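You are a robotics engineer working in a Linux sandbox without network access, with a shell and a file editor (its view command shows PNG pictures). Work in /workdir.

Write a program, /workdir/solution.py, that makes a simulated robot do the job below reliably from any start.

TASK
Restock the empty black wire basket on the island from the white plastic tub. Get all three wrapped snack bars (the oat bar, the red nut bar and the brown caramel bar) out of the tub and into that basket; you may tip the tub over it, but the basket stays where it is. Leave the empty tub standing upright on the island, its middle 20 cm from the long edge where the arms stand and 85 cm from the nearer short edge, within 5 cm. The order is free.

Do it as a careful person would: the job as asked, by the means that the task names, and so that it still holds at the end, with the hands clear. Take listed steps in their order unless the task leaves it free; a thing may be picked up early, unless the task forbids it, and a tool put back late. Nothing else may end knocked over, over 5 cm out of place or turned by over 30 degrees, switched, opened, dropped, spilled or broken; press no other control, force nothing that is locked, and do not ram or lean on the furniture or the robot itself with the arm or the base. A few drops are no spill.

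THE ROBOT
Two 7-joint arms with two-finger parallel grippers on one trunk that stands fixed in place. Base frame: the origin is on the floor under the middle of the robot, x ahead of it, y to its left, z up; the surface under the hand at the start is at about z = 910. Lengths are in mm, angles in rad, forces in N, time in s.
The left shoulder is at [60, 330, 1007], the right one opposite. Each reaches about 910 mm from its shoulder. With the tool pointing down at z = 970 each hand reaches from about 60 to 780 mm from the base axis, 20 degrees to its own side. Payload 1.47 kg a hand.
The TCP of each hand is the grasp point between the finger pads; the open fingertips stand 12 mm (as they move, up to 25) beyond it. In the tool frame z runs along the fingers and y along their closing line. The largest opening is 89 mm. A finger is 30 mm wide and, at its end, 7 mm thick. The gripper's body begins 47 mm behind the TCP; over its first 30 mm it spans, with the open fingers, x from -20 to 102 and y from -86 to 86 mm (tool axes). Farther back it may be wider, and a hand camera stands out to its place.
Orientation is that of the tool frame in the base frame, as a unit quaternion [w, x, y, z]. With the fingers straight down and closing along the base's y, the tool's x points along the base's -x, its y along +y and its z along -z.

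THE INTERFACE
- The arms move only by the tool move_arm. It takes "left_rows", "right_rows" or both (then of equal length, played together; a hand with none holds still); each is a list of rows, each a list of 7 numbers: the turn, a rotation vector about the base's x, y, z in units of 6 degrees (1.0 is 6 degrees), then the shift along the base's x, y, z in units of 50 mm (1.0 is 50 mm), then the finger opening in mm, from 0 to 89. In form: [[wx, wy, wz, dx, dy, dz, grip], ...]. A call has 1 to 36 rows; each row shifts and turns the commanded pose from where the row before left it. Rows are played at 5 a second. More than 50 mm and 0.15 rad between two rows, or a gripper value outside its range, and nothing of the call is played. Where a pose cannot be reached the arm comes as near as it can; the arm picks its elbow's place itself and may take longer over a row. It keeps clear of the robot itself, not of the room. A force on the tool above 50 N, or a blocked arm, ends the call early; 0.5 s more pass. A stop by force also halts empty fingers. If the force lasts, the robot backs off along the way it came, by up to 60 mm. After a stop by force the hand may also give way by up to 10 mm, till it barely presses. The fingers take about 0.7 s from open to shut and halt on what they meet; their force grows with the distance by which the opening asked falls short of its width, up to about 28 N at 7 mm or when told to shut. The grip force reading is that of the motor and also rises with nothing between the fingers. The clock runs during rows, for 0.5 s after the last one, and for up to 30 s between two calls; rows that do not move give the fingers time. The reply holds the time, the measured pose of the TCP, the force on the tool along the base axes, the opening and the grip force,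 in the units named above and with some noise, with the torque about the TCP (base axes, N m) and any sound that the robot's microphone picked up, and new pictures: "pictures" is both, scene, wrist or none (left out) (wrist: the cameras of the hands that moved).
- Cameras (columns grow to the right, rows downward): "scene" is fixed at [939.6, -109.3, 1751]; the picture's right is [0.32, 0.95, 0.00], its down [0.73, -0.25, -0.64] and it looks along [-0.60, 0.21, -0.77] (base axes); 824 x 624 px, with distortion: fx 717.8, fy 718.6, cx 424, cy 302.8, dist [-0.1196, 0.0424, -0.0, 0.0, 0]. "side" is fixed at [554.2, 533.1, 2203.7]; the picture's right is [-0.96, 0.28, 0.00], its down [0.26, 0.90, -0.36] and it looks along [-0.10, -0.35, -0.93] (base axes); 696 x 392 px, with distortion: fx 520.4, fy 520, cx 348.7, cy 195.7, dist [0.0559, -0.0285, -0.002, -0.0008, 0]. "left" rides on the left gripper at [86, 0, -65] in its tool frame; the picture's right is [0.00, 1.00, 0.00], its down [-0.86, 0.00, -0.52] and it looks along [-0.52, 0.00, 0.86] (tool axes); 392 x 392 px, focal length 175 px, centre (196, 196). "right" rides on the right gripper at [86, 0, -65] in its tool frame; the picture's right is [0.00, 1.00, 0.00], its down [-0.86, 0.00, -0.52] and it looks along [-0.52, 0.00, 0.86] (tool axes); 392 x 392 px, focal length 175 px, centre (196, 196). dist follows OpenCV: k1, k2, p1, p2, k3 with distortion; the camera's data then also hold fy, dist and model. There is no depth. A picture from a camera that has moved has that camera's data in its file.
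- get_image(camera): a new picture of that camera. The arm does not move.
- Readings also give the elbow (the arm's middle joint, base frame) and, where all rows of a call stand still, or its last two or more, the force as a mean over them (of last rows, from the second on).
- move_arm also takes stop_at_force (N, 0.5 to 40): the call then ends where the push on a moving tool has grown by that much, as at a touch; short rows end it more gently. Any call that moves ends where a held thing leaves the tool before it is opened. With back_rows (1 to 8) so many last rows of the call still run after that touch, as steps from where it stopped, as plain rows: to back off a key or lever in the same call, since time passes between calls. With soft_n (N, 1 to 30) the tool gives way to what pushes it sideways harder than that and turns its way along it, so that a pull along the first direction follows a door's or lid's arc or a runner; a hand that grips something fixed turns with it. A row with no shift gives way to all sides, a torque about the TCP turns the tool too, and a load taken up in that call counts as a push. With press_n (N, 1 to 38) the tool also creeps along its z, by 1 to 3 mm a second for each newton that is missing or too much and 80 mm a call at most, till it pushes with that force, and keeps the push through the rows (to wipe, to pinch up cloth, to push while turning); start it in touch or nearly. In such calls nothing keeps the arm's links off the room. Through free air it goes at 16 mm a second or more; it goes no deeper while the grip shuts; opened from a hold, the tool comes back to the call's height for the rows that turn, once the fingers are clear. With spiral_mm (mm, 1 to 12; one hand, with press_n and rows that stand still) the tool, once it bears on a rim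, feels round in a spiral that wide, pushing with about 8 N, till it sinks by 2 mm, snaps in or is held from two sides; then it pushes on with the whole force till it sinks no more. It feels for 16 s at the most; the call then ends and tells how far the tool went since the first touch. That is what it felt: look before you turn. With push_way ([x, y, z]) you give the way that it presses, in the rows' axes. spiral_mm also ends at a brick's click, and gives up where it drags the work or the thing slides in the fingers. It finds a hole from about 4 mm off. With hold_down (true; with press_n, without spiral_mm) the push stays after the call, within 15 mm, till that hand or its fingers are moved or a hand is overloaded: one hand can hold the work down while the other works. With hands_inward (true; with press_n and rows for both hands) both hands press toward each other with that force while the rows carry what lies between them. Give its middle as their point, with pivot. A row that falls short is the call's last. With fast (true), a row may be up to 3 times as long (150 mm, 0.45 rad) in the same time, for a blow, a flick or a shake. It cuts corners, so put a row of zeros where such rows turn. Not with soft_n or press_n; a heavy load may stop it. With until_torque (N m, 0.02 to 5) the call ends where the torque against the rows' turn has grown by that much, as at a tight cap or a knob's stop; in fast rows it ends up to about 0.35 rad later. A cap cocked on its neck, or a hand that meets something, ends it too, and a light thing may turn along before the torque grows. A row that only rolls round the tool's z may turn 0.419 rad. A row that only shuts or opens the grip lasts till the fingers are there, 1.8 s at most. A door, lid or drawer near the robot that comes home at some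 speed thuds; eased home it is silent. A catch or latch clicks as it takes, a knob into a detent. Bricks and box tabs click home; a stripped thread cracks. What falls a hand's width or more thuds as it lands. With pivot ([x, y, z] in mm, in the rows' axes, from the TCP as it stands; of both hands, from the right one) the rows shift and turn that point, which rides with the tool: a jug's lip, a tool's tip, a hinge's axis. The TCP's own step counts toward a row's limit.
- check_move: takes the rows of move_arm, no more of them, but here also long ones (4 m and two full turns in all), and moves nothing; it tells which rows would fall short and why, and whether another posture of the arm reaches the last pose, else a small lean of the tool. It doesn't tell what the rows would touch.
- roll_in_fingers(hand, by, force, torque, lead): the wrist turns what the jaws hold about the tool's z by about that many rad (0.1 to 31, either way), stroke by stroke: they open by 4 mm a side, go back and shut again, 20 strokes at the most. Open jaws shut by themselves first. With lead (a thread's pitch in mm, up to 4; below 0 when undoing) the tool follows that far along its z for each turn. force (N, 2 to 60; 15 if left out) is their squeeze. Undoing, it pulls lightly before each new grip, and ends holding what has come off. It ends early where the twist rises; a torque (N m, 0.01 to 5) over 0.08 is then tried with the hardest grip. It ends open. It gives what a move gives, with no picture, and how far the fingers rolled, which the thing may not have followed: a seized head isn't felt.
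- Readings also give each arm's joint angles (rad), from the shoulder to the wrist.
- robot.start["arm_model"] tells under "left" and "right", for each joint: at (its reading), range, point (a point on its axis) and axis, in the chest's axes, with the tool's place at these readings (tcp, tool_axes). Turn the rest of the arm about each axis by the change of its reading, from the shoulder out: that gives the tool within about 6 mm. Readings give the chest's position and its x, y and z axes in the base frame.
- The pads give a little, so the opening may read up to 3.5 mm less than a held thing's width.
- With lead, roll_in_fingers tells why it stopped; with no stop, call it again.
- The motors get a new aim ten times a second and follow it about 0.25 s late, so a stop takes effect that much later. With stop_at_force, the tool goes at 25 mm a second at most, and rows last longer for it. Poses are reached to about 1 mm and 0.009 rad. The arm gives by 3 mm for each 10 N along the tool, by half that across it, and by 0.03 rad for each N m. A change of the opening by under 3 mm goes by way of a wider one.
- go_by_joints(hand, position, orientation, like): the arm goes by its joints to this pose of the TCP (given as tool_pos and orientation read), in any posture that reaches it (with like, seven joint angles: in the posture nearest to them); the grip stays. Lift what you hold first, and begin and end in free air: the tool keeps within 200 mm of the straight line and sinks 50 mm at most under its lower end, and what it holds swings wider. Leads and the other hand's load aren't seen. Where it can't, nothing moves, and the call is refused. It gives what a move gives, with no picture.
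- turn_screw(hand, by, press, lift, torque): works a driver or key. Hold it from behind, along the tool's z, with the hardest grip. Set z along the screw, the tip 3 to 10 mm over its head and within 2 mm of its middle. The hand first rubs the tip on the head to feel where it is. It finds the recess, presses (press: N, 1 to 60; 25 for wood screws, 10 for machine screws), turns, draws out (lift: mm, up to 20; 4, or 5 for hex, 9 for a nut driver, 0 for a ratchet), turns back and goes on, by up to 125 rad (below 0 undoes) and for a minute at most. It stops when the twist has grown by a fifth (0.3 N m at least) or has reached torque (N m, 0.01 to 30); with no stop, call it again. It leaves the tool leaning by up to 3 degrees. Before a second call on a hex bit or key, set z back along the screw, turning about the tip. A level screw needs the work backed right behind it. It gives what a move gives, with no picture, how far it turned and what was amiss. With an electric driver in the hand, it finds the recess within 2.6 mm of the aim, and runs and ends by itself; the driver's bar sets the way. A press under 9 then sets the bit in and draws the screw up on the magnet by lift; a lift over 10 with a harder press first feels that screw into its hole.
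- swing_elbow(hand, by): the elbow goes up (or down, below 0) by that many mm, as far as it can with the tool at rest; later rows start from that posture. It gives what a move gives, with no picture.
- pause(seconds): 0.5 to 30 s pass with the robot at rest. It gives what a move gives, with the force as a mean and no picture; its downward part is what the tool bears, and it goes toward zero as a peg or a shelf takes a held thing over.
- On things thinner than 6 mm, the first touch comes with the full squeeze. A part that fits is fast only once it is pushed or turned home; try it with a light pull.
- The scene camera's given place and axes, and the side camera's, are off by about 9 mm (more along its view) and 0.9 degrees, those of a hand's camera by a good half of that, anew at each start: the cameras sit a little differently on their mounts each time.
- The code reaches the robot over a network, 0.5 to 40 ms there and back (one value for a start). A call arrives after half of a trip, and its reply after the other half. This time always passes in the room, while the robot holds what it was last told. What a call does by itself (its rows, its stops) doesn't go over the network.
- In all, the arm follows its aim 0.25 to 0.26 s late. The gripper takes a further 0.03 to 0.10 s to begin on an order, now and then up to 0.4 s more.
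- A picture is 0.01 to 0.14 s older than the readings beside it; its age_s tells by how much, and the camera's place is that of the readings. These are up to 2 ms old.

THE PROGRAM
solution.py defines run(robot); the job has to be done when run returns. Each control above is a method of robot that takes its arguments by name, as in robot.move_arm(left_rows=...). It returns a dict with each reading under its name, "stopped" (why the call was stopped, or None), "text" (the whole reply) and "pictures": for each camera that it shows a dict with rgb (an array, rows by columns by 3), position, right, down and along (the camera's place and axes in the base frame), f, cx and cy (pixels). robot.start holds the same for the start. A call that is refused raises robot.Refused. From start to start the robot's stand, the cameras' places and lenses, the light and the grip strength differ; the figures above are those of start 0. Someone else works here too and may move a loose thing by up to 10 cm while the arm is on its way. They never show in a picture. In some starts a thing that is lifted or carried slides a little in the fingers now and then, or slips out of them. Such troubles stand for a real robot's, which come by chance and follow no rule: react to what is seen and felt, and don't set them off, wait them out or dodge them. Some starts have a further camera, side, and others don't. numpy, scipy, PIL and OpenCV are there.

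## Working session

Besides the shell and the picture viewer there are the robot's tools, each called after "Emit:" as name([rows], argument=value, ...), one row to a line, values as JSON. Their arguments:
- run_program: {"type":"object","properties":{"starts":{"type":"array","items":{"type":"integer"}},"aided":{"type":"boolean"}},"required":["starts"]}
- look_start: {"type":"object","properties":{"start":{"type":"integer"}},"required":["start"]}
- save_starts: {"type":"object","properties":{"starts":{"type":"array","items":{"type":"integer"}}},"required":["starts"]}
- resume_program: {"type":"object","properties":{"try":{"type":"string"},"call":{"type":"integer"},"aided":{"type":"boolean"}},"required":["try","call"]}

Start 0 reads:
time: 0.0
left_tool_pos: [296.5, 121.4, 1263.6]
left_orientation: [0.0, -0.001, 1.0, 0.0]
left_ft_force: [-0.4, -0.4, 0.5]
left_wrist_torque: [0.02, 0.01, 0.02]
left_gripper_width: 88.9
left_grasp_force: 0.0
left_joint angles: [0.745, -0.321, -0.016, 1.478, -0.005, 1.984, -2.412]
left_elbow: [29.8, 360.0, 1301.1]
right_tool_pos: [302.1, -105.7, 1280.5]
right_orientation: [0.0, 0.0, 1.0, 0.0]
right_ft_force: [-0.5, -0.2, 1.0]
right_wrist_torque: [0.01, -0.01, -0.03]
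right_gripper_width: 88.5
right_grasp_force: 0.0
right_joint angles: [0.848, -0.236, -0.073, 1.34, -0.019, 2.037, -2.374]
right_elbow: [50.9, -347.8, 1304.3]
chest position: [-0.1, 0.0, 1007.0]
chest axes: [[1.0, 0.0004, 0.0], [-0.0004, 1.0, 0.0], [0.0, 0.0, 1.0]]
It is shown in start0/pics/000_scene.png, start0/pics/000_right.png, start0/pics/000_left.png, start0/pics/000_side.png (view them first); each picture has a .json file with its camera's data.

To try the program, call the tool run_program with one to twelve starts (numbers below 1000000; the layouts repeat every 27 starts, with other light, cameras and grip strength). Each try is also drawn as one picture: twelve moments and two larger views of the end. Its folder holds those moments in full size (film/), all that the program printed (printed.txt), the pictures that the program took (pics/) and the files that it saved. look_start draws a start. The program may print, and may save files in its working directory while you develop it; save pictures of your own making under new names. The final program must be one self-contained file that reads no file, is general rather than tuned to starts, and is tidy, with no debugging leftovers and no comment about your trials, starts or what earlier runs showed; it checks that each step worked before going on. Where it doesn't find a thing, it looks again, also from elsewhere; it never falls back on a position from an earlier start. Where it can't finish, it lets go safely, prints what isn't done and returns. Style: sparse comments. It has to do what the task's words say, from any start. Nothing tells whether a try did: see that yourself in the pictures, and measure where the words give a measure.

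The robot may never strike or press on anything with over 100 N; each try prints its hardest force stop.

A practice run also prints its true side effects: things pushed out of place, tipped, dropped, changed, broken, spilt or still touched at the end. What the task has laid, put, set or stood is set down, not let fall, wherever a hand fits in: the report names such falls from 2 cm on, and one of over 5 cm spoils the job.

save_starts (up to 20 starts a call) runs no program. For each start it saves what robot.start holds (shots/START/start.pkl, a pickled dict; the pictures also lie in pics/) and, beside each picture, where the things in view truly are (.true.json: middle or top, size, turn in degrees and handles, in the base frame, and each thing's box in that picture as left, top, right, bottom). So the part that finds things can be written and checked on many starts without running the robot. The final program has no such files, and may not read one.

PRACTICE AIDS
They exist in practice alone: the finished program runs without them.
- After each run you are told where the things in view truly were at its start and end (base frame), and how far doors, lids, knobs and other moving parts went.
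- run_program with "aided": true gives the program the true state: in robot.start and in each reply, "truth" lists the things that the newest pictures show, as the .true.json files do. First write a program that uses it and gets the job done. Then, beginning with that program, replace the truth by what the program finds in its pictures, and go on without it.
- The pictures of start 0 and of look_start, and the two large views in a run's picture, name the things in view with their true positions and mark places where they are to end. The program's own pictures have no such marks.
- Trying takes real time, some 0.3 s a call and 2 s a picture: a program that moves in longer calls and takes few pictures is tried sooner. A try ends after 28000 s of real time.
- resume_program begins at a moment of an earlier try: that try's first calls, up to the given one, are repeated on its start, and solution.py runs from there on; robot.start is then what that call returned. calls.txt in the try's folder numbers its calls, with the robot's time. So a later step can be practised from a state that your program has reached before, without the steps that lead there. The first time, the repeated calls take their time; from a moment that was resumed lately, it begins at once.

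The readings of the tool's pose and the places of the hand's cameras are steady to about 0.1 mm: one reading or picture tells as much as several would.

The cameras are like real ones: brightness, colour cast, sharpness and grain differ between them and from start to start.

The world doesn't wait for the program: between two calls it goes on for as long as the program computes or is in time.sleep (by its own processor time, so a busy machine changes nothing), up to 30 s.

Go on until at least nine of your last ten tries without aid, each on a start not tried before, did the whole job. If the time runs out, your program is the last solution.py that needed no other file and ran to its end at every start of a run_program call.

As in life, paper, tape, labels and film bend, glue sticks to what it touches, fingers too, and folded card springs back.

```bash
cd /workdir; ls -laR . | head -50; nproc; free -g; python3 -c "import cv2, numpy, scipy; print(cv2.__version__, numpy.__version__, scipy.__version__)"; pip list 2>/dev/null
```

```text
.:
total 16
drwxr-xr-x  4 agent agent 4096 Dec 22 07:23 .
drwxr-xr-x 22 root  root  4096 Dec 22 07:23 ..
drwxr-xr-x  2 agent agent 4096 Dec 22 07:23 pics
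drwxr-xr-x  3 agent agent 4096 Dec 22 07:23 start0

./pics:
total 8
drwxr-xr-x 2 agent agent 4096 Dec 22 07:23 .
drwxr-xr-x 4 agent agent 4096 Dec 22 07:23 ..

./start0:
total 12
drwxr-xr-x 3 agent agent 4096 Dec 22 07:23 .
drwxr-xr-x 4 agent agent 4096 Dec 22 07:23 ..
drwxr-xr-x 2 agent agent 4096 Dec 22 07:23 pics

./start0/pics:
total 1364
drwxr-xr-x 2 agent agent   4096 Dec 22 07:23 .
drwxr-xr-x 3 agent agent   4096 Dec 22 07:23 ..
-rw-r--r-- 1 agent agent    192 Jan  1  1970 000_left.json
-rw-r--r-- 1 agent agent 207626 Jan  1  1970 000_left.png
-rw-r--r-- 1 agent agent    191 Jan  1  1970 000_right.json
-rw-r--r-- 1 agent agent 200589 Jan  1  1970 000_right.png
-rw-r--r-- 1 agent agent    269 Jan  1  1970 000_scene.json
-rw-r--r-- 1 agent agent 614416 Jan  1  1970 000_scene.png
-rw-r--r-- 1 agent agent    272 Jan  1  1970 000_side.json
-rw-r--r-- 1 agent agent 343797 Jan  1  1970 000_side.png
2
               total        used        free      shared  buff/cache   available
Mem:               3           0           3           0           0           3
Swap:              0           0           0
4.12.0 2.3.5 1.16.1
```

View /workdir/start0/pics/000_scene.png

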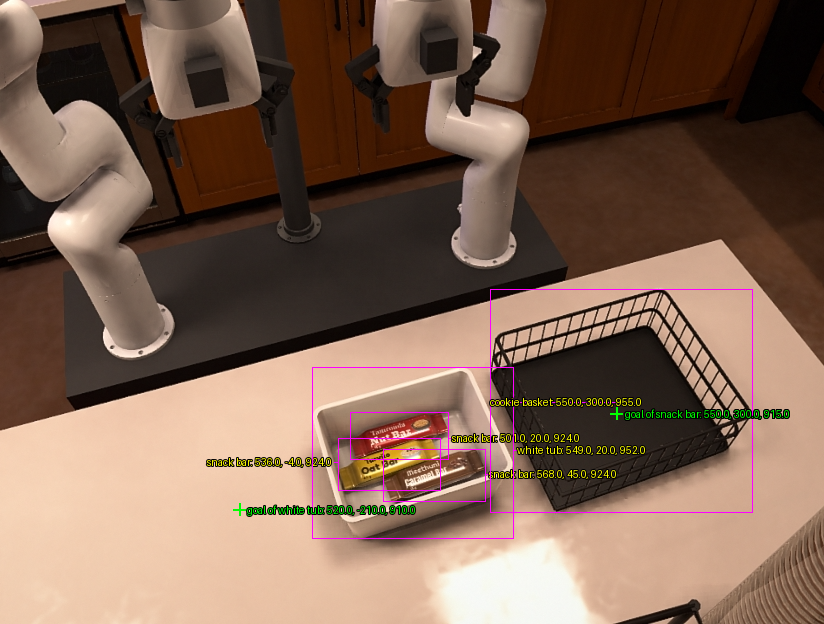

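View /workdir/start0/pics/000_side.png

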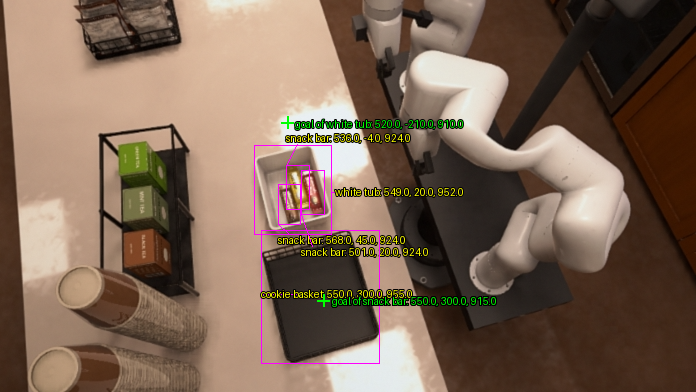

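View /workdir/start0/pics/000_left.png

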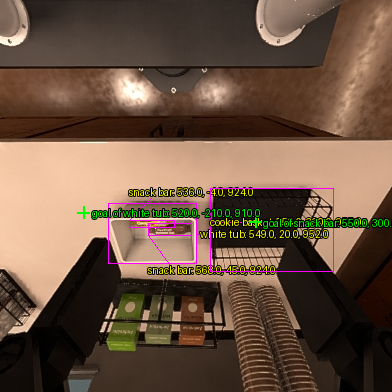

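View /workdir/start0/pics/000_right.png

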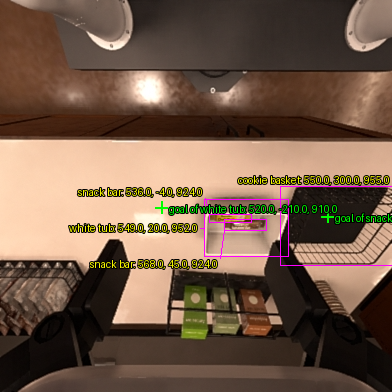

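Emit:
save_starts(starts=[0,1,2,3,4,5,6,7,8,9,10,11,12,13,14,15,16,17,18,19])

```text
shots/0: start.pkl, pics/000_scene.true.json, pics/000_right.true.json, pics/000_left.true.json, pics/000_side.true.json
shots/1: start.pkl, pics/000_scene.true.json, pics/000_right.true.json, pics/000_left.true.json, pics/000_side.true.json
shots/2: start.pkl, pics/000_scene.true.json, pics/000_right.true.json, pics/000_left.true.json, pics/000_side.true.json
shots/3: start.pkl, pics/000_scene.true.json, pics/000_right.true.json, pics/000_left.true.json, pics/000_side.true.json
shots/4: start.pkl, pics/000_scene.true.json, pics/000_right.true.json, pics/000_left.true.json, pics/000_side.true.json
shots/5: start.pkl, pics/000_scene.true.json, pics/000_right.true.json, pics/000_left.true.json, pics/000_side.true.json
shots/6: start.pkl, pics/000_scene.true.json, pics/000_right.true.json, pics/000_left.true.json, pics/000_side.true.json
shots/7: start.pkl, pics/000_scene.true.json, pics/000_right.true.json, pics/000_left.true.json, pics/000_side.true.json
shots/8: start.pkl, pics/000_scene.true.json, pics/000_right.true.json, pics/000_left.true.json, pics/000_side.true.json
shots/9: start.pkl, pics/000_scene.true.json, pics/000_right.true.json, pics/000_left.true.json, pics/000_side.true.json
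shots/10: start.pkl, pics/000_scene.true.json, pics/000_right.true.json, pics/000_left.true.json, pics/000_side.true.json
shots/11: start.pkl, pics/000_scene.true.json, pics/000_right.true.json, pics/000_left.true.json, pics/000_side.true.json
shots/12: start.pkl, pics/000_scene.true.json, pics/000_right.true.json, pics/000_left.true.json, pics/000_side.true.json
shots/13: start.pkl, pics/000_scene.true.json, pics/000_right.true.json, pics/000_left.true.json, pics/000_side.true.json
shots/14: start.pkl, pics/000_scene.true.json, pics/000_right.true.json, pics/000_left.true.json, pics/000_side.true.json
shots/15: start.pkl, pics/000_scene.true.json, pics/000_right.true.json, pics/000_left.true.json, pics/000_side.true.json
shots/16: start.pkl, pics/000_scene.true.json, pics/000_right.true.json, pics/000_left.true.json, pics/000_side.true.json
shots/17: start.pkl, pics/000_scene.true.json, pics/000_right.true.json, pics/000_left.true.json, pics/000_side.true.json
shots/18: start.pkl, pics/000_scene.true.json, pics/000_right.true.json, pics/000_left.true.json, pics/000_side.true.json
shots/19: start.pkl, pics/000_scene.true.json, pics/000_right.true.json, pics/000_left.true.json, pics/000_side.true.json
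```

```bash
cd /workdir; cat start0/pics/*.json; ls -R shots | head -40
```

```text
{"position": [210.4, 121.3, 1328.9], "right": [-0.0019, 1.0, -0.0012], "down": [0.8563, 0.0023, 0.5165], "along": [0.5165, -0.0, -0.8564], "f": 175.3, "cx": 196.0, "cy": 196.0, "age_s": 0.101}{"position": [214.6, -105.8, 1346.0], "right": [-0.0016, 1.0, -0.0018], "down": [0.856, 0.0023, 0.517], "along": [0.517, -0.0007, -0.856], "f": 175.3, "cx": 196.0, "cy": 196.0, "age_s": 0.09}{"position": [939.6, -109.3, 1751.0], "right": [0.3221, 0.9467, 0.0], "down": [0.7285, -0.2479, -0.6386], "along": [-0.6046, 0.2057, -0.7696], "f": 717.8, "cx": 424.0, "cy": 302.8, "fy": 718.6, "dist": [-0.1196, 0.0424, -0.0, 0.0, 0], "model": "radial", "age_s": 0.105}{"position": [554.2, 533.1, 2203.7], "right": [-0.9614, 0.275, 0.0], "down": [0.2563, 0.8959, -0.363], "along": [-0.0998, -0.349, -0.9318], "f": 520.4, "cx": 348.7, "cy": 195.7, "fy": 520.0, "dist": [0.0559, -0.0285, -0.002, -0.0008, 0], "model": "radial", "age_s": 0.089}shots:
0
1
10
11
12
13
14
15
16
17
18
19
2
3
4
5
6
7
8
9

shots/0:
pics
start.pkl

shots/0/pics:
000_left.json
000_left.png
000_left.true.json
000_right.json
000_right.png
000_right.true.json
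000_scene.json
000_scene.png
000_scene.true.json
000_side.json
000_side.png
000_side.true.json
```

Emit:
save_starts(starts=[20,21,22,23,24,25,26,27,28,29,30,31,32,33,34,35,36,37,38,39])

```text
shots/20: start.pkl, pics/000_scene.true.json, pics/000_right.true.json, pics/000_left.true.json, pics/000_side.true.json
shots/21: start.pkl, pics/000_scene.true.json, pics/000_right.true.json, pics/000_left.true.json, pics/000_side.true.json
shots/22: start.pkl, pics/000_scene.true.json, pics/000_right.true.json, pics/000_left.true.json, pics/000_side.true.json
shots/23: start.pkl, pics/000_scene.true.json, pics/000_right.true.json, pics/000_left.true.json, pics/000_side.true.json
shots/24: start.pkl, pics/000_scene.true.json, pics/000_right.true.json, pics/000_left.true.json, pics/000_side.true.json
shots/25: start.pkl, pics/000_scene.true.json, pics/000_right.true.json, pics/000_left.true.json, pics/000_side.true.json
shots/26: start.pkl, pics/000_scene.true.json, pics/000_right.true.json, pics/000_left.true.json, pics/000_side.true.json
shots/27: start.pkl, pics/000_scene.true.json, pics/000_right.true.json, pics/000_left.true.json, pics/000_side.true.json
shots/28: start.pkl, pics/000_scene.true.json, pics/000_right.true.json, pics/000_left.true.json, pics/000_side.true.json
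shots/29: start.pkl, pics/000_scene.true.json, pics/000_right.true.json, pics/000_left.true.json, pics/000_side.true.json
shots/30: start.pkl, pics/000_scene.true.json, pics/000_right.true.json, pics/000_left.true.json, pics/000_side.true.json
shots/31: start.pkl, pics/000_scene.true.json, pics/000_right.true.json, pics/000_left.true.json, pics/000_side.true.json
shots/32: start.pkl, pics/000_scene.true.json, pics/000_right.true.json, pics/000_left.true.json, pics/000_side.true.json
shots/33: start.pkl, pics/000_scene.true.json, pics/000_right.true.json, pics/000_left.true.json, pics/000_side.true.json
shots/34: start.pkl, pics/000_scene.true.json, pics/000_right.true.json, pics/000_left.true.json, pics/000_side.true.json
shots/35: start.pkl, pics/000_scene.true.json, pics/000_right.true.json, pics/000_left.true.json, pics/000_side.true.json
shots/36: start.pkl, pics/000_scene.true.json, pics/000_right.true.json, pics/000_left.true.json, pics/000_side.true.json
shots/37: start.pkl, pics/000_scene.true.json, pics/000_right.true.json, pics/000_left.true.json, pics/000_side.true.json
shots/38: start.pkl, pics/000_scene.true.json, pics/000_right.true.json, pics/000_left.true.json, pics/000_side.true.json
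shots/39: start.pkl, pics/000_scene.true.json, pics/000_right.true.json, pics/000_left.true.json, pics/000_side.true.json
```

```bash
cd /workdir; cat shots/0/pics/000_scene.true.json; echo; cat shots/0/pics/000_side.true.json; echo; python3 -c "
import pickle
d=pickle.load(open('shots/0/start.pkl','rb'))
for k,v in d.items():
    if k=='pictures':
        for c,p in v.items(): print(c,{a:(b if a!='rgb' else b.shape) for a,b in p.items()})
    else: print(k,':',v)
"
```

```text
{"time_s": 0.0, "things": [{"name": "snack bar", "centre": [536.0, -4.0, 924.0], "size": [125.0, 34.0, 21.0], "yaw": 92.0, "tilt": 0, "foot_top_z": [914.0, 935.0], "box": [338, 438, 440, 490]}, {"name": "cookie basket", "top": [550.0, 300.0, 915.0], "size": [230.0, 190.0], "yaw": 90.0}, {"name": "snack bar", "centre": [568.0, 45.0, 924.0], "size": [125.0, 34.0, 21.0], "yaw": 92.0, "tilt": 0, "foot_top_z": [914.0, 935.0], "box": [383, 449, 485, 501]}, {"name": "snack bar", "centre": [501.0, 20.0, 924.0], "size": [125.0, 34.0, 21.0], "yaw": 90.0, "tilt": 0, "foot_top_z": [914.0, 935.0], "box": [350, 412, 448, 459]}, {"name": "white tub", "centre": [549.0, 20.0, 952.0], "size": [200.0, 150.0, 85.0], "yaw": 90.0, "tilt": 0, "foot_top_z": [910.0, 995.0], "box": [312, 367, 513, 538]}, {"name": "cookie basket", "centre": [550.0, 300.0, 955.0], "size": [260.0, 220.0, 90.0], "yaw": 90.0, "tilt": 0, "foot_top_z": [910.0, 1000.0], "box": [490, 289, 752, 512]}]}
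{"time_s": 0.0, "things": [{"name": "snack bar", "centre": [536.0, -4.0, 924.0], "size": [125.0, 34.0, 21.0], "yaw": 92.0, "tilt": 0, "foot_top_z": [914.0, 935.0], "box": [286, 165, 309, 209]}, {"name": "cookie basket", "top": [550.0, 300.0, 915.0], "size": [230.0, 190.0], "yaw": 90.0}, {"name": "snack bar", "centre": [568.0, 45.0, 924.0], "size": [125.0, 34.0, 21.0], "yaw": 92.0, "tilt": 0, "foot_top_z": [914.0, 935.0], "box": [278, 184, 300, 224]}, {"name": "snack bar", "centre": [501.0, 20.0, 924.0], "size": [125.0, 34.0, 21.0], "yaw": 90.0, "tilt": 0, "foot_top_z": [914.0, 935.0], "box": [301, 170, 324, 214]}, {"name": "white tub", "centre": [549.0, 20.0, 952.0], "size": [200.0, 150.0, 85.0], "yaw": 90.0, "tilt": 0, "foot_top_z": [910.0, 995.0], "box": [254, 145, 331, 234]}, {"name": "cookie basket", "centre": [550.0, 300.0, 955.0], "size": [260.0, 220.0, 90.0], "yaw": 90.0, "tilt": 0, "foot_top_z": [910.0, 1000.0], "box": [261, 230, 379, 363]}]}
stopped : None
text : time: 0.0
left_tool_pos: [296.5, 121.4, 1263.6]
left_orientation: [0.0, -0.001, 1.0, 0.0]
left_ft_force: [-0.4, -0.4, 0.5]
left_wrist_torque: [0.02, 0.01, 0.02]
left_gripper_width: 88.9
left_grasp_force: 0.0
left_joint angles: [0.745, -0.321, -0.016, 1.478, -0.005, 1.984, -2.412]
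left_elbow: [29.8, 360.0, 1301.1]
right_tool_pos: [302.1, -105.7, 1280.5]
right_orientation: [0.0, 0.0, 1.0, 0.0]
right_ft_force: [-0.5, -0.2, 1.0]
right_wrist_torque: [0.01, -0.01, -0.03]
right_gripper_width: 88.5
right_grasp_force: 0.0
right_joint angles: [0.848, -0.236, -0.073, 1.34, -0.019, 2.037, -2.374]
right_elbow: [50.9, -347.8, 1304.3]
chest position: [-0.1, 0.0, 1007.0]
chest axes: [[1.0, 0.0004, 0.0], [-0.0004, 1.0, 0.0], [0.0, 0.0, 1.0]]
time : 0.0
left_tool_pos : [296.5, 121.4, 1263.6]
left_orientation : [0.0, -0.001, 1.0, 0.0]
left_ft_force : [-0.4, -0.4, 0.5]
left_wrist_torque : [0.02, 0.01, 0.02]
left_gripper_width : 88.9
left_grasp_force : 0.0
left_joint angles : [0.745, -0.321, -0.016, 1.478, -0.005, 1.984, -2.412]
left_elbow : [29.8, 360.0, 1301.1]
right_tool_pos : [302.1, -105.7, 1280.5]
right_orientation : [0.0, 0.0, 1.0, 0.0]
right_ft_force : [-0.5, -0.2, 1.0]
right_wrist_torque : [0.01, -0.01, -0.03]
right_gripper_width : 88.5
right_grasp_force : 0.0
right_joint angles : [0.848, -0.236, -0.073, 1.34, -0.019, 2.037, -2.374]
right_elbow : [50.9, -347.8, 1304.3]
chest position : [-0.1, 0.0, 1007.0]
chest axes : [[1.0, 0.0004, 0.0], [-0.0004, 1.0, 0.0], [0.0, 0.0, 1.0]]
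scene {'position': array([ 939.6, -109.3, 1751. ]), 'right': array([0.3221, 0.9467, 0.    ]), 'down': array([ 0.7285, -0.2479, -0.6386]), 'along': array([-0.6046,  0.2057, -0.7696]), 'f': 717.8, 'cx': 424.0, 'cy': 302.8, 'fy': 718.6, 'dist': array([-0.1196,  0.0424, -0.    ,  0.    ,  0.    ]), 'model': 'radial', 'age_s': 0.105, 'rgb': (624, 824, 3)}
right {'position': array([ 214.6, -105.8, 1346. ]), 'right': array([-0.0016,  1.    , -0.0018]), 'down': array([0.856 , 0.0023, 0.517 ]), 'along': array([ 5.17e-01, -7.00e-04, -8.56e-01]), 'f': 175.3, 'cx': 196.0, 'cy': 196.0, 'age_s': 0.09, 'rgb': (392, 392, 3)}
left {'position': array([ 210.4,  121.3, 1328.9]), 'right': array([-0.0019,  1.    , -0.0012]), 'down': array([0.8563, 0.0023, 0.5165]), 'along': array([ 0.5165, -0.    , -0.8564]), 'f': 175.3, 'cx': 196.0, 'cy': 196.0, 'age_s': 0.101, 'rgb': (392, 392, 3)}
side {'position': array([ 554.2,  533.1, 2203.7]), 'right': array([-0.9614,  0.275 ,  0.    ]), 'down': array([ 0.2563,  0.8959, -0.363 ]), 'along': array([-0.0998, -0.349 , -0.9318]), 'f': 520.4, 'cx': 348.7, 'cy': 195.7, 'fy': 520.0, 'dist': array([ 0.0559, -0.0285, -0.002 , -0.0008,  0.    ]), 'model': 'radial', 'age_s': 0.089, 'rgb': (392, 696, 3)}
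arm_model : {'left': {'at': [0.74508, -0.32114, -0.01484, 1.4776, -0.00506, 1.98531, -2.41205], 'range': [[-3.05433, 3.05433], [-2.02458, 2.05949], [-3.05433, 3.05433], [-0.05236, 3.15905], [-3.05433, 3.05433], [-1.65806, 3.10669], [-3.05433, 3.05433]], 'point': [[60.0, 330.0, 0.0], [60.0, 330.0, 0.0], [-8.0, 392.7, 278.0], [29.2, 359.5, 294.6], [240.0, 171.8, 503.4], [240.0, 171.8, 503.4], [296.7, 121.1, 406.4]], 'axis': [[0.0, 0.0, -1.0], [0.678, 0.735, 0.0], [0.232, -0.214, -0.9489], [0.6676, 0.7445, -0.0047], [-0.6827, 0.6097, -0.4026], [0.6661, 0.7459, 0.0], [0.0001, 0.0, 1.0]], 'slides': [False, False, False, False, False, False, False], 'tcp': [296.7, 121.2, 256.6], 'tool_axes': [[-1.0, -0.0005, 0.0001], [-0.0005, 1.0, 0.0], [-0.0001, 0.0, -1.0]]}, 'right': {'at': [0.84753, -0.23579, -0.07313, 1.33989, -0.02007, 2.03662, -2.37452], 'range': [[-3.05433, 3.05433], [-2.02458, 2.05949], [-3.05433, 3.05433], [-0.05236, 3.15905], [-3.05433, 3.05433], [-1.65806, 3.10669], [-3.05433, 3.05433]], 'point': [[60.0, -330.0, 0.0], [60.0, -330.0, 0.0], [14.7, -381.3, 284.9], [51.3, -345.7, 297.1], [247.4, -158.4, 520.2], [247.4, -158.4, 520.2], [302.1, -105.7, 423.2]], 'axis': [[0.0, 0.0, 1.0], [-0.7497, 0.6618, 0.0], [-0.1546, -0.1752, 0.9723], [-0.7007, 0.7133, 0.0171], [0.6427, 0.6206, 0.4493], [-0.6943, 0.7197, -0.0008], [0.0007, -0.0005, -1.0]], 'slides': [False, False, False, False, False, False, False], 'tcp': [302.2, -105.8, 273.5], 'tool_axes': [[-1.0, -0.0003, -0.0007], [-0.0003, 1.0, -0.0005], [0.0007, -0.0005, -1.0]]}}
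```

```bash
cd /workdir; cat > tab.py <<'E'
import json,pickle,numpy as np,glob
for s in range(40):
    d=pickle.load(open(f'shots/{s}/start.pkl','rb'))
    t=json.load(open(f'shots/{s}/pics/000_scene.true.json'))['things']
    print(s,list(d['pictures']),'cam',d['pictures']['scene']['position'],d['pictures']['scene']['rgb'].shape,d['pictures']['left']['rgb'].shape,'L',d['left_tool_pos'],'R',d['right_tool_pos'],d['chest position'])
    print('     ',' | '.join(f"{x['name'][:6]} {x['centre']} {x['size'] if 'bar' not in x['name'] else ''} y{x['yaw']} t{x['tilt']}" for x in sorted(t,key=lambda x:x['name']) if 'centre' in x))
E
python3 tab.py
python3 -c "
from PIL import Image
for k in range(3):
    W=Image.new('RGB',(1650,1260))
    for i in range(9):
        s=k*9+i
        im=Image.open(f'shots/{s}/pics/000_scene.png').convert('RGB'); im.thumbnail((550,420))
        W.paste(im,((i%3)*550,(i//3)*420))
    W.save(f'pics/m{k}.png')
"
```

```text
0 ['scene', 'right', 'left', 'side'] cam [ 939.6 -109.3 1751. ] (624, 824, 3) (392, 392, 3) L [296.5, 121.4, 1263.6] R [302.1, -105.7, 1280.5] [-0.1, 0.0, 1007.0]
      cookie [550.0, 300.0, 955.0] [260.0, 220.0, 90.0] y90.0 t0 | snack  [536.0, -4.0, 924.0]  y92.0 t0 | snack  [568.0, 45.0, 924.0]  y92.0 t0 | snack  [501.0, 20.0, 924.0]  y90.0 t0 | white  [549.0, 20.0, 952.0] [200.0, 150.0, 85.0] y90.0 t0
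1 ['scene', 'right', 'left', 'side'] cam [1345.5   38.9 1918.4] (624, 824, 3) (392, 392, 3) L [370.8, 125.7, 1238.0] R [340.2, -193.6, 1234.0] [0.0, -0.1, 1007.1]
      cookie [600.0, 250.0, 955.0] [260.0, 220.0, 90.0] y90.0 t0 | snack  [586.0, -55.0, 924.0]  y92.0 t0 | snack  [618.0, -5.0, 924.0]  y92.0 t0 | snack  [551.0, -30.0, 924.0]  y90.0 t0 | white  [599.0, -30.0, 952.0] [200.0, 150.0, 85.0] y90.0 t0
2 ['scene', 'right', 'left', 'side'] cam [ 905.  -194.8 1776.4] (624, 824, 3) (392, 392, 3) L [342.7, 188.9, 1233.9] R [355.5, -163.8, 1240.0] [0.1, -0.2, 1007.0]
      cookie [600.0, 300.0, 955.0] [260.0, 220.0, 90.0] y90.0 t0 | snack  [586.0, -5.0, 924.0]  y92.0 t0 | snack  [618.0, 45.0, 924.0]  y92.0 t0 | snack  [551.0, 20.0, 924.0]  y90.0 t0 | white  [599.0, 20.0, 952.0] [200.0, 150.0, 85.0] y90.0 t0
3 ['scene', 'right', 'left', 'side'] cam [1055.1 -107.7 1640.9] (624, 824, 3) (392, 392, 3) L [358.4, 158.6, 1210.8] R [371.0, -125.4, 1212.6] [0.1, -0.0, 1006.9]
      cookie [550.0, 300.0, 955.0] [260.0, 220.0, 90.0] y90.0 t0 | snack  [536.0, -4.0, 924.0]  y92.0 t0 | snack  [568.0, 45.0, 924.0]  y92.0 t0 | snack  [501.0, 20.0, 924.0]  y90.0 t0 | white  [549.0, 20.0, 952.0] [200.0, 150.0, 85.0] y90.0 t0
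4 ['scene', 'right', 'left', 'side'] cam [1048.9  101.1 1718.1] (624, 824, 3) (392, 392, 3) L [375.3, 111.9, 1222.8] R [347.5, -180.3, 1244.5] [-0.1, -0.0, 1007.1]
      cookie [600.0, 250.0, 955.0] [260.0, 220.0, 90.0] y90.0 t0 | snack  [586.0, -54.0, 924.0]  y92.0 t0 | snack  [618.0, -5.0, 924.0]  y92.0 t0 | snack  [551.0, -30.0, 924.0]  y90.0 t0 | white  [599.0, -30.0, 952.0] [200.0, 150.0, 85.0] y90.0 t0
5 ['scene', 'right', 'left', 'side'] cam [1233.    98.  2035.3] (624, 824, 3) (392, 392, 3) L [350.0, 175.5, 1214.4] R [363.7, -144.7, 1191.0] [-0.0, 0.1, 1007.1]
      cookie [600.0, 300.0, 955.0] [260.0, 220.0, 90.0] y90.0 t0 | snack  [586.0, -5.0, 924.0]  y92.0 t0 | snack  [618.0, 45.0, 924.0]  y92.0 t0 | snack  [551.0, 20.0, 924.0]  y90.0 t0 | white  [599.0, 20.0, 952.0] [200.0, 150.0, 85.0] y90.0 t0
6 ['scene', 'right', 'left', 'side'] cam [1101.6 -106.2 1581.5] (624, 824, 3) (392, 392, 3) L [352.2, 171.2, 1262.9] R [293.4, -128.7, 1307.1] [-0.0, -0.3, 1006.9]
      cookie [550.0, 300.0, 955.0] [260.0, 220.0, 90.0] y90.0 t0 | snack  [536.0, -5.0, 924.0]  y92.0 t0 | snack  [568.0, 45.0, 924.0]  y92.0 t0 | snack  [501.0, 20.0, 924.0]  y90.0 t0 | white  [549.0, 20.0, 952.0] [200.0, 150.0, 85.0] y90.0 t0
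7 ['scene', 'right', 'left', 'side'] cam [1090.8 -221.2 1606.3] (624, 824, 3) (392, 392, 3) L [305.3, 97.0, 1293.8] R [357.2, -160.2, 1218.7] [-0.0, -0.0, 1007.0]
      snack  [586.0, -55.0, 924.0]  y92.0 t0 | snack  [618.0, -5.0, 924.0]  y92.0 t0 | snack  [551.0, -30.0, 924.0]  y90.0 t0 | white  [599.0, -30.0, 952.0] [200.0, 150.0, 85.0] y90.0 t0
8 ['scene', 'right', 'left', 'side'] cam [1146.7   64.1 1623.1] (624, 824, 3) (392, 392, 3) L [339.4, 195.3, 1260.4] R [295.9, -123.0, 1275.0] [-0.1, 0.0, 1007.1]
      cookie [600.0, 300.0, 955.0] [260.0, 220.0, 90.0] y90.0 t0 | snack  [586.0, -5.0, 924.0]  y92.0 t0 | snack  [618.0, 45.0, 924.0]  y92.0 t0 | snack  [551.0, 20.0, 924.0]  y90.0 t0 | white  [599.0, 20.0, 952.0] [200.0, 150.0, 85.0] y90.0 t0
9 ['scene', 'right', 'left', 'side'] cam [1279.4  -12.3 1943.1] (624, 824, 3) (392, 392, 3) L [281.3, 153.5, 1287.4] R [296.9, -120.4, 1284.7] [0.3, 0.0, 1007.0]
      snack  [536.0, -5.0, 924.0]  y92.0 t0 | snack  [568.0, 45.0, 924.0]  y92.0 t0 | snack  [501.0, 20.0, 924.0]  y90.0 t0 | white  [549.0, 20.0, 952.0] [200.0, 150.0, 85.0] y90.0 t0
10 ['scene', 'right', 'left', 'side'] cam [1223.1 -569.2 1779.5] (624, 824, 3) (392, 392, 3) L [356.6, 162.3, 1190.8] R [288.5, -139.0, 1297.8] [-0.1, 0.2, 1006.9]
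      cookie [600.0, 250.0, 955.0] [260.0, 220.0, 90.0] y90.0 t0 | snack  [586.0, -55.0, 924.0]  y92.0 t0 | snack  [618.0, -5.0, 924.0]  y92.0 t0 | snack  [551.0, -30.0, 924.0]  y90.0 t0 | white  [599.0, -30.0, 952.0] [200.0, 150.0, 85.0] y90.0 t0
11 ['scene', 'right', 'left', 'side'] cam [1068.6   58.8 1713.1] (624, 824, 3) (392, 392, 3) L [342.1, 190.7, 1269.6] R [371.7, -123.7, 1222.0] [0.1, -0.0, 1007.0]
      cookie [600.0, 300.0, 955.0] [260.0, 220.0, 90.0] y90.0 t0 | snack  [586.0, -5.0, 924.0]  y92.0 t0 | snack  [618.0, 45.0, 924.0]  y92.0 t0 | snack  [551.0, 20.0, 924.0]  y90.0 t0 | white  [599.0, 20.0, 952.0] [200.0, 150.0, 85.0] y90.0 t0
12 ['scene', 'right', 'left', 'side'] cam [ 861.2 -190.3 1776.1] (624, 824, 3) (392, 392, 3) L [356.6, 161.7, 1234.8] R [375.5, -111.4, 1190.9] [0.0, 0.1, 1007.0]
      cookie [550.0, 300.0, 955.0] [260.0, 220.0, 90.0] y90.0 t0 | snack  [536.0, -5.0, 924.0]  y92.0 t0 | snack  [568.0, 45.0, 924.0]  y92.0 t0 | snack  [501.0, 20.0, 924.0]  y90.0 t0 | white  [549.0, 20.0, 952.0] [200.0, 150.0, 85.0] y90.0 t0
13 ['scene', 'right', 'left', 'side'] cam [1147.6 -558.9 1867.8] (624, 824, 3) (392, 392, 3) L [308.1, 88.3, 1273.0] R [298.8, -116.0, 1293.5] [0.2, -0.2, 1007.1]
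      snack  [586.0, -55.0, 924.0]  y92.0 t0 | snack  [618.0, -5.0, 924.0]  y92.0 t0 | snack  [551.0, -30.0, 924.0]  y90.0 t0 | white  [599.0, -30.0, 952.0] [200.0, 150.0, 85.0] y90.0 t0
14 ['scene', 'right', 'left', 'side'] cam [ 980.4 -218.5 1711.1] (624, 824, 3) (392, 392, 3) L [335.1, 202.6, 1250.4] R [357.6, -159.4, 1212.3] [0.1, 0.0, 1006.9]
      cookie [600.0, 300.0, 955.0] [260.0, 220.0, 90.0] y90.0 t0 | snack  [586.0, -4.0, 924.0]  y92.0 t0 | snack  [618.0, 45.0, 924.0]  y92.0 t0 | snack  [551.0, 20.0, 924.0]  y90.0 t0 | white  [599.0, 20.0, 952.0] [200.0, 150.0, 85.0] y90.0 t0
15 ['scene', 'right', 'left', 'side'] cam [1022.  -349.2 1511.1] (624, 824, 3) (392, 392, 3) L [346.8, 181.6, 1238.7] R [367.9, -134.2, 1212.0] [0.1, -0.0, 1007.1]
      cookie [550.0, 300.0, 955.0] [260.0, 220.0, 90.0] y90.0 t0 | snack  [536.0, -5.0, 924.0]  y92.0 t0 | snack  [568.0, 45.0, 924.0]  y92.0 t0 | snack  [501.0, 20.0, 924.0]  y90.0 t0 | white  [549.0, 20.0, 952.0] [200.0, 150.0, 85.0] y90.0 t0
16 ['scene', 'right', 'left', 'side'] cam [1066.9 -591.9 1905.7] (624, 824, 3) (392, 392, 3) L [370.0, 128.8, 1191.0] R [301.3, -109.1, 1302.9] [-0.1, -0.1, 1007.2]
      cookie [600.0, 250.0, 955.0] [260.0, 220.0, 90.0] y90.0 t0 | snack  [586.0, -55.0, 924.0]  y92.0 t0 | snack  [618.0, -5.0, 924.0]  y92.0 t0 | snack  [551.0, -30.0, 924.0]  y90.0 t0 | white  [599.0, -30.0, 952.0] [200.0, 150.0, 85.0] y90.0 t0
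17 ['scene', 'right', 'left', 'side'] cam [ 978.1 -373.  1600.5] (624, 824, 3) (392, 392, 3) L [349.6, 176.8, 1223.4] R [306.7, -92.2, 1298.3] [-0.1, -0.2, 1007.0]
      cookie [600.0, 300.0, 955.0] [260.0, 220.0, 90.0] y90.0 t0 | snack  [586.0, -4.0, 924.0]  y92.0 t0 | snack  [618.0, 45.0, 924.0]  y92.0 t0 | snack  [551.0, 20.0, 924.0]  y90.0 t0 | white  [599.0, 20.0, 952.0] [200.0, 150.0, 85.0] y90.0 t0
18 ['scene', 'right', 'left', 'side'] cam [ 821.8 -288.7 1785.4] (624, 824, 3) (392, 392, 3) L [308.5, 87.2, 1253.2] R [362.6, -147.3, 1241.8] [-0.0, -0.0, 1006.9]
      snack  [586.0, -54.0, 924.0]  y92.0 t0 | snack  [618.0, -5.0, 924.0]  y92.0 t0 | snack  [551.0, -30.0, 924.0]  y90.0 t0 | white  [599.0, -30.0, 952.0] [200.0, 150.0, 85.0] y90.0 t0
19 ['scene', 'right', 'left', 'side'] cam [ 874.6 -392.4 1663.6] (624, 824, 3) (392, 392, 3) L [282.8, 150.2, 1282.3] R [365.9, -139.9, 1251.2] [0.0, 0.1, 1007.0]
      snack  [586.0, -5.0, 924.0]  y92.0 t0 | snack  [618.0, 45.0, 924.0]  y92.0 t0 | snack  [551.0, 20.0, 924.0]  y90.0 t0 | white  [599.0, 20.0, 952.0] [200.0, 150.0, 85.0] y90.0 t0
20 ['scene', 'right', 'left', 'side'] cam [ 850.1 -468.3 1637.7] (624, 824, 3) (392, 392, 3) L [354.1, 167.4, 1256.4] R [345.7, -184.9, 1272.3] [0.2, -0.1, 1007.1]
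      cookie [600.0, 250.0, 955.0] [260.0, 220.0, 90.0] y90.0 t0 | snack  [586.0, -54.0, 924.0]  y92.0 t0 | snack  [618.0, -5.0, 924.0]  y92.0 t0 | snack  [551.0, -30.0, 924.0]  y90.0 t0 | white  [599.0, -30.0, 952.0] [200.0, 150.0, 85.0] y90.0 t0
21 ['scene', 'right', 'left', 'side'] cam [ 870.5  433.8 1767.6] (624, 824, 3) (392, 392, 3) L [363.8, 145.0, 1191.2] R [290.3, -135.5, 1295.4] [0.0, 0.0, 1007.0]
      cookie [600.0, 300.0, 955.0] [260.0, 220.0, 90.0] y90.0 t0 | snack  [586.0, -5.0, 924.0]  y92.0 t0 | snack  [618.0, 45.0, 924.0]  y92.0 t0 | snack  [551.0, 20.0, 924.0]  y90.0 t0 | white  [599.0, 20.0, 952.0] [200.0, 150.0, 85.0] y90.0 t0
22 ['scene', 'right', 'left', 'side'] cam [1123.6 -577.1 1847.6] (624, 824, 3) (392, 392, 3) L [286.9, 142.3, 1281.9] R [354.7, -166.2, 1216.1] [-0.0, -0.1, 1006.9]
      snack  [586.0, -4.0, 924.0]  y92.0 t0 | snack  [618.0, 45.0, 924.0]  y92.0 t0 | snack  [551.0, 20.0, 924.0]  y90.0 t0 | white  [599.0, 20.0, 952.0] [200.0, 150.0, 85.0] y90.0 t0
23 ['scene', 'right', 'left', 'side'] cam [ 882.9 -373.4 1679.9] (624, 824, 3) (392, 392, 3) L [344.1, 186.3, 1245.8] R [302.0, -107.4, 1296.6] [0.0, 0.1, 1006.9]
      cookie [600.0, 300.0, 955.0] [260.0, 220.0, 90.0] y90.0 t0 | snack  [586.0, -4.0, 924.0]  y92.0 t0 | snack  [618.0, 45.0, 924.0]  y92.0 t0 | snack  [551.0, 20.0, 924.0]  y90.0 t0 | white  [599.0, 20.0, 952.0] [200.0, 150.0, 85.0] y90.0 t0
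24 ['scene', 'right', 'left', 'side'] cam [1062.6  119.5 1719.1] (624, 824, 3) (392, 392, 3) L [337.5, 198.6, 1280.8] R [365.6, -139.6, 1230.9] [-0.0, 0.2, 1007.0]
      cookie [600.0, 300.0, 955.0] [260.0, 220.0, 90.0] y90.0 t0 | snack  [586.0, -4.0, 924.0]  y92.0 t0 | snack  [618.0, 45.0, 924.0]  y92.0 t0 | snack  [551.0, 20.0, 924.0]  y90.0 t0 | white  [599.0, 20.0, 952.0] [200.0, 150.0, 85.0] y90.0 t0
25 ['scene', 'right', 'left', 'side'] cam [ 995.2  -27.4 1759.4] (624, 824, 3) (392, 392, 3) L [282.9, 149.9, 1285.8] R [307.2, -91.1, 1286.8] [0.2, 0.2, 1007.1]
      snack  [586.0, -5.0, 924.0]  y92.0 t0 | snack  [618.0, 45.0, 924.0]  y92.0 t0 | snack  [551.0, 20.0, 924.0]  y90.0 t0 | white  [599.0, 20.0, 952.0] [200.0, 150.0, 85.0] y90.0 t0
26 ['scene', 'right', 'left', 'side'] cam [ 952.7 -511.1 2018.5] (624, 824, 3) (392, 392, 3) L [350.5, 174.3, 1252.5] R [305.1, -98.1, 1280.3] [0.2, -0.1, 1007.2]
      cookie [600.0, 300.0, 955.0] [260.0, 220.0, 90.0] y90.0 t0 | snack  [586.0, -4.0, 924.0]  y92.0 t0 | snack  [618.0, 45.0, 924.0]  y92.0 t0 | snack  [551.0, 20.0, 924.0]  y90.0 t0 | white  [599.0, 20.0, 952.0] [200.0, 150.0, 85.0] y90.0 t0
27 ['scene', 'right', 'left', 'side'] cam [1044.3 -170.5 1625.5] (624, 824, 3) (392, 392, 3) L [297.8, 118.1, 1301.2] R [378.1, -102.3, 1190.8] [0.2, -0.1, 1007.0]
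      snack  [536.0, -5.0, 924.0]  y92.0 t0 | snack  [568.0, 45.0, 924.0]  y92.0 t0 | snack  [501.0, 20.0, 924.0]  y90.0 t0 | white  [549.0, 20.0, 952.0] [200.0, 150.0, 85.0] y90.0 t0
28 ['scene', 'right', 'left', 'side'] cam [ 972.5  179.1 1770.2] (624, 824, 3) (392, 392, 3) L [369.8, 128.7, 1250.5] R [343.0, -189.2, 1224.7] [-0.1, -0.0, 1007.1]
      cookie [600.0, 250.0, 955.0] [260.0, 220.0, 90.0] y90.0 t0 | snack  [586.0, -54.0, 924.0]  y92.0 t0 | snack  [618.0, -5.0, 924.0]  y92.0 t0 | snack  [551.0, -30.0, 924.0]  y90.0 t0 | white  [599.0, -30.0, 952.0] [200.0, 150.0, 85.0] y90.0 t0
29 ['scene', 'right', 'left', 'side'] cam [ 661.5 -419.1 1742.9] (624, 824, 3) (392, 392, 3) L [282.5, 151.5, 1310.6] R [308.0, -87.7, 1260.2] [0.1, 0.0, 1006.9]
      snack  [586.0, -4.0, 924.0]  y92.0 t0 | snack  [618.0, 45.0, 924.0]  y92.0 t0 | snack  [551.0, 20.0, 924.0]  y90.0 t0 | white  [599.0, 20.0, 952.0] [200.0, 150.0, 85.0] y90.0 t0
30 ['scene', 'right', 'left', 'side'] cam [ 948.  -103.5 1746.4] (624, 824, 3) (392, 392, 3) L [366.4, 138.4, 1216.6] R [306.2, -94.6, 1253.2] [-0.1, -0.0, 1007.0]
      cookie [550.0, 300.0, 955.0] [260.0, 220.0, 90.0] y90.0 t0 | snack  [536.0, -5.0, 924.0]  y92.0 t0 | snack  [568.0, 45.0, 924.0]  y92.0 t0 | snack  [501.0, 20.0, 924.0]  y90.0 t0 | white  [549.0, 20.0, 952.0] [200.0, 150.0, 85.0] y90.0 t0
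31 ['scene', 'right', 'left', 'side'] cam [ 936.3  376.3 1725.6] (624, 824, 3) (392, 392, 3) L [353.9, 167.7, 1265.5] R [351.2, -172.9, 1248.2] [-0.1, -0.1, 1006.9]
      cookie [600.0, 250.0, 955.0] [260.0, 220.0, 90.0] y90.0 t0 | snack  [586.0, -55.0, 924.0]  y92.0 t0 | snack  [618.0, -5.0, 924.0]  y92.0 t0 | snack  [551.0, -30.0, 924.0]  y90.0 t0 | white  [599.0, -30.0, 952.0] [200.0, 150.0, 85.0] y90.0 t0
32 ['scene', 'right', 'left', 'side'] cam [1013.6  216.7 1746.8] (624, 824, 3) (392, 392, 3) L [292.2, 131.5, 1282.5] R [372.5, -121.1, 1246.9] [0.0, -0.2, 1006.8]
      snack  [586.0, -5.0, 924.0]  y92.0 t0 | snack  [618.0, 45.0, 924.0]  y92.0 t0 | snack  [551.0, 20.0, 924.0]  y90.0 t0 | white  [599.0, 20.0, 952.0] [200.0, 150.0, 85.0] y90.0 t0
33 ['scene', 'right', 'left', 'side'] cam [ 976.1 -354.5 1569.2] (624, 824, 3) (392, 392, 3) L [350.4, 174.9, 1226.7] R [299.8, -112.7, 1304.7] [-0.0, 0.1, 1007.0]
      cookie [550.0, 300.0, 955.0] [260.0, 220.0, 90.0] y90.0 t0 | snack  [536.0, -5.0, 924.0]  y92.0 t0 | snack  [568.0, 45.0, 924.0]  y92.0 t0 | snack  [501.0, 20.0, 924.0]  y90.0 t0 | white  [549.0, 20.0, 952.0] [200.0, 150.0, 85.0] y90.0 t0
34 ['scene', 'right', 'left', 'side'] cam [1087.4 -405.7 2012.9] (624, 824, 3) (392, 392, 3) L [308.0, 88.4, 1271.5] R [296.3, -122.4, 1285.7] [-0.1, 0.1, 1006.9]
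      snack  [586.0, -55.0, 924.0]  y92.0 t0 | snack  [618.0, -5.0, 924.0]  y92.0 t0 | snack  [551.0, -30.0, 924.0]  y90.0 t0 | white  [599.0, -30.0, 952.0] [200.0, 150.0, 85.0] y90.0 t0
35 ['scene', 'right', 'left', 'side'] cam [1139.9   -9.  1613.9] (624, 824, 3) (392, 392, 3) L [281.9, 152.0, 1312.0] R [307.5, -90.3, 1288.2] [0.1, -0.1, 1007.0]
      snack  [586.0, -5.0, 924.0]  y92.0 t0 | snack  [618.0, 45.0, 924.0]  y92.0 t0 | snack  [551.0, 20.0, 924.0]  y90.0 t0 | white  [599.0, 20.0, 952.0] [200.0, 150.0, 85.0] y90.0 t0
36 ['scene', 'right', 'left', 'side'] cam [ 693.6 -376.7 1753.4] (624, 824, 3) (392, 392, 3) L [334.5, 203.3, 1211.4] R [294.3, -126.3, 1280.2] [0.1, -0.0, 1006.9]
      cookie [550.0, 300.0, 955.0] [260.0, 220.0, 90.0] y90.0 t0 | snack  [536.0, -5.0, 924.0]  y92.0 t0 | snack  [568.0, 45.0, 924.0]  y92.0 t0 | snack  [501.0, 20.0, 924.0]  y90.0 t0 | white  [549.0, 20.0, 952.0] [200.0, 150.0, 85.0] y90.0 t0
37 ['scene', 'right', 'left', 'side'] cam [1136.4   94.4 1623.5] (624, 824, 3) (392, 392, 3) L [359.0, 156.2, 1215.2] R [356.6, -161.7, 1229.0] [-0.1, 0.0, 1006.9]
      cookie [600.0, 250.0, 955.0] [260.0, 220.0, 90.0] y90.0 t0 | snack  [586.0, -55.0, 924.0]  y92.0 t0 | snack  [618.0, -5.0, 924.0]  y92.0 t0 | snack  [551.0, -30.0, 924.0]  y90.0 t0 | white  [599.0, -30.0, 952.0] [200.0, 150.0, 85.0] y90.0 t0
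38 ['scene', 'right', 'left', 'side'] cam [ 905.6 -668.3 1915.6] (624, 824, 3) (392, 392, 3) L [359.1, 156.1, 1246.8] R [306.5, -92.9, 1269.1] [-0.2, 0.1, 1007.0]
      cookie [600.0, 300.0, 955.0] [260.0, 220.0, 90.0] y90.0 t0 | snack  [586.0, -4.0, 924.0]  y92.0 t0 | snack  [618.0, 45.0, 924.0]  y92.0 t0 | snack  [551.0, 20.0, 924.0]  y90.0 t0 | white  [599.0, 20.0, 952.0] [200.0, 150.0, 85.0] y90.0 t0
39 ['scene', 'right', 'left', 'side'] cam [ 899.1 -135.7 1772.3] (624, 824, 3) (392, 392, 3) L [298.3, 116.7, 1305.2] R [293.7, -127.9, 1270.2] [0.1, 0.2, 1007.1]
      snack  [536.0, -5.0, 924.0]  y92.0 t0 | snack  [568.0, 45.0, 924.0]  y92.0 t0 | snack  [501.0, 20.0, 924.0]  y90.0 t0 | white  [549.0, 20.0, 952.0] [200.0, 150.0, 85.0] y90.0 t0
```

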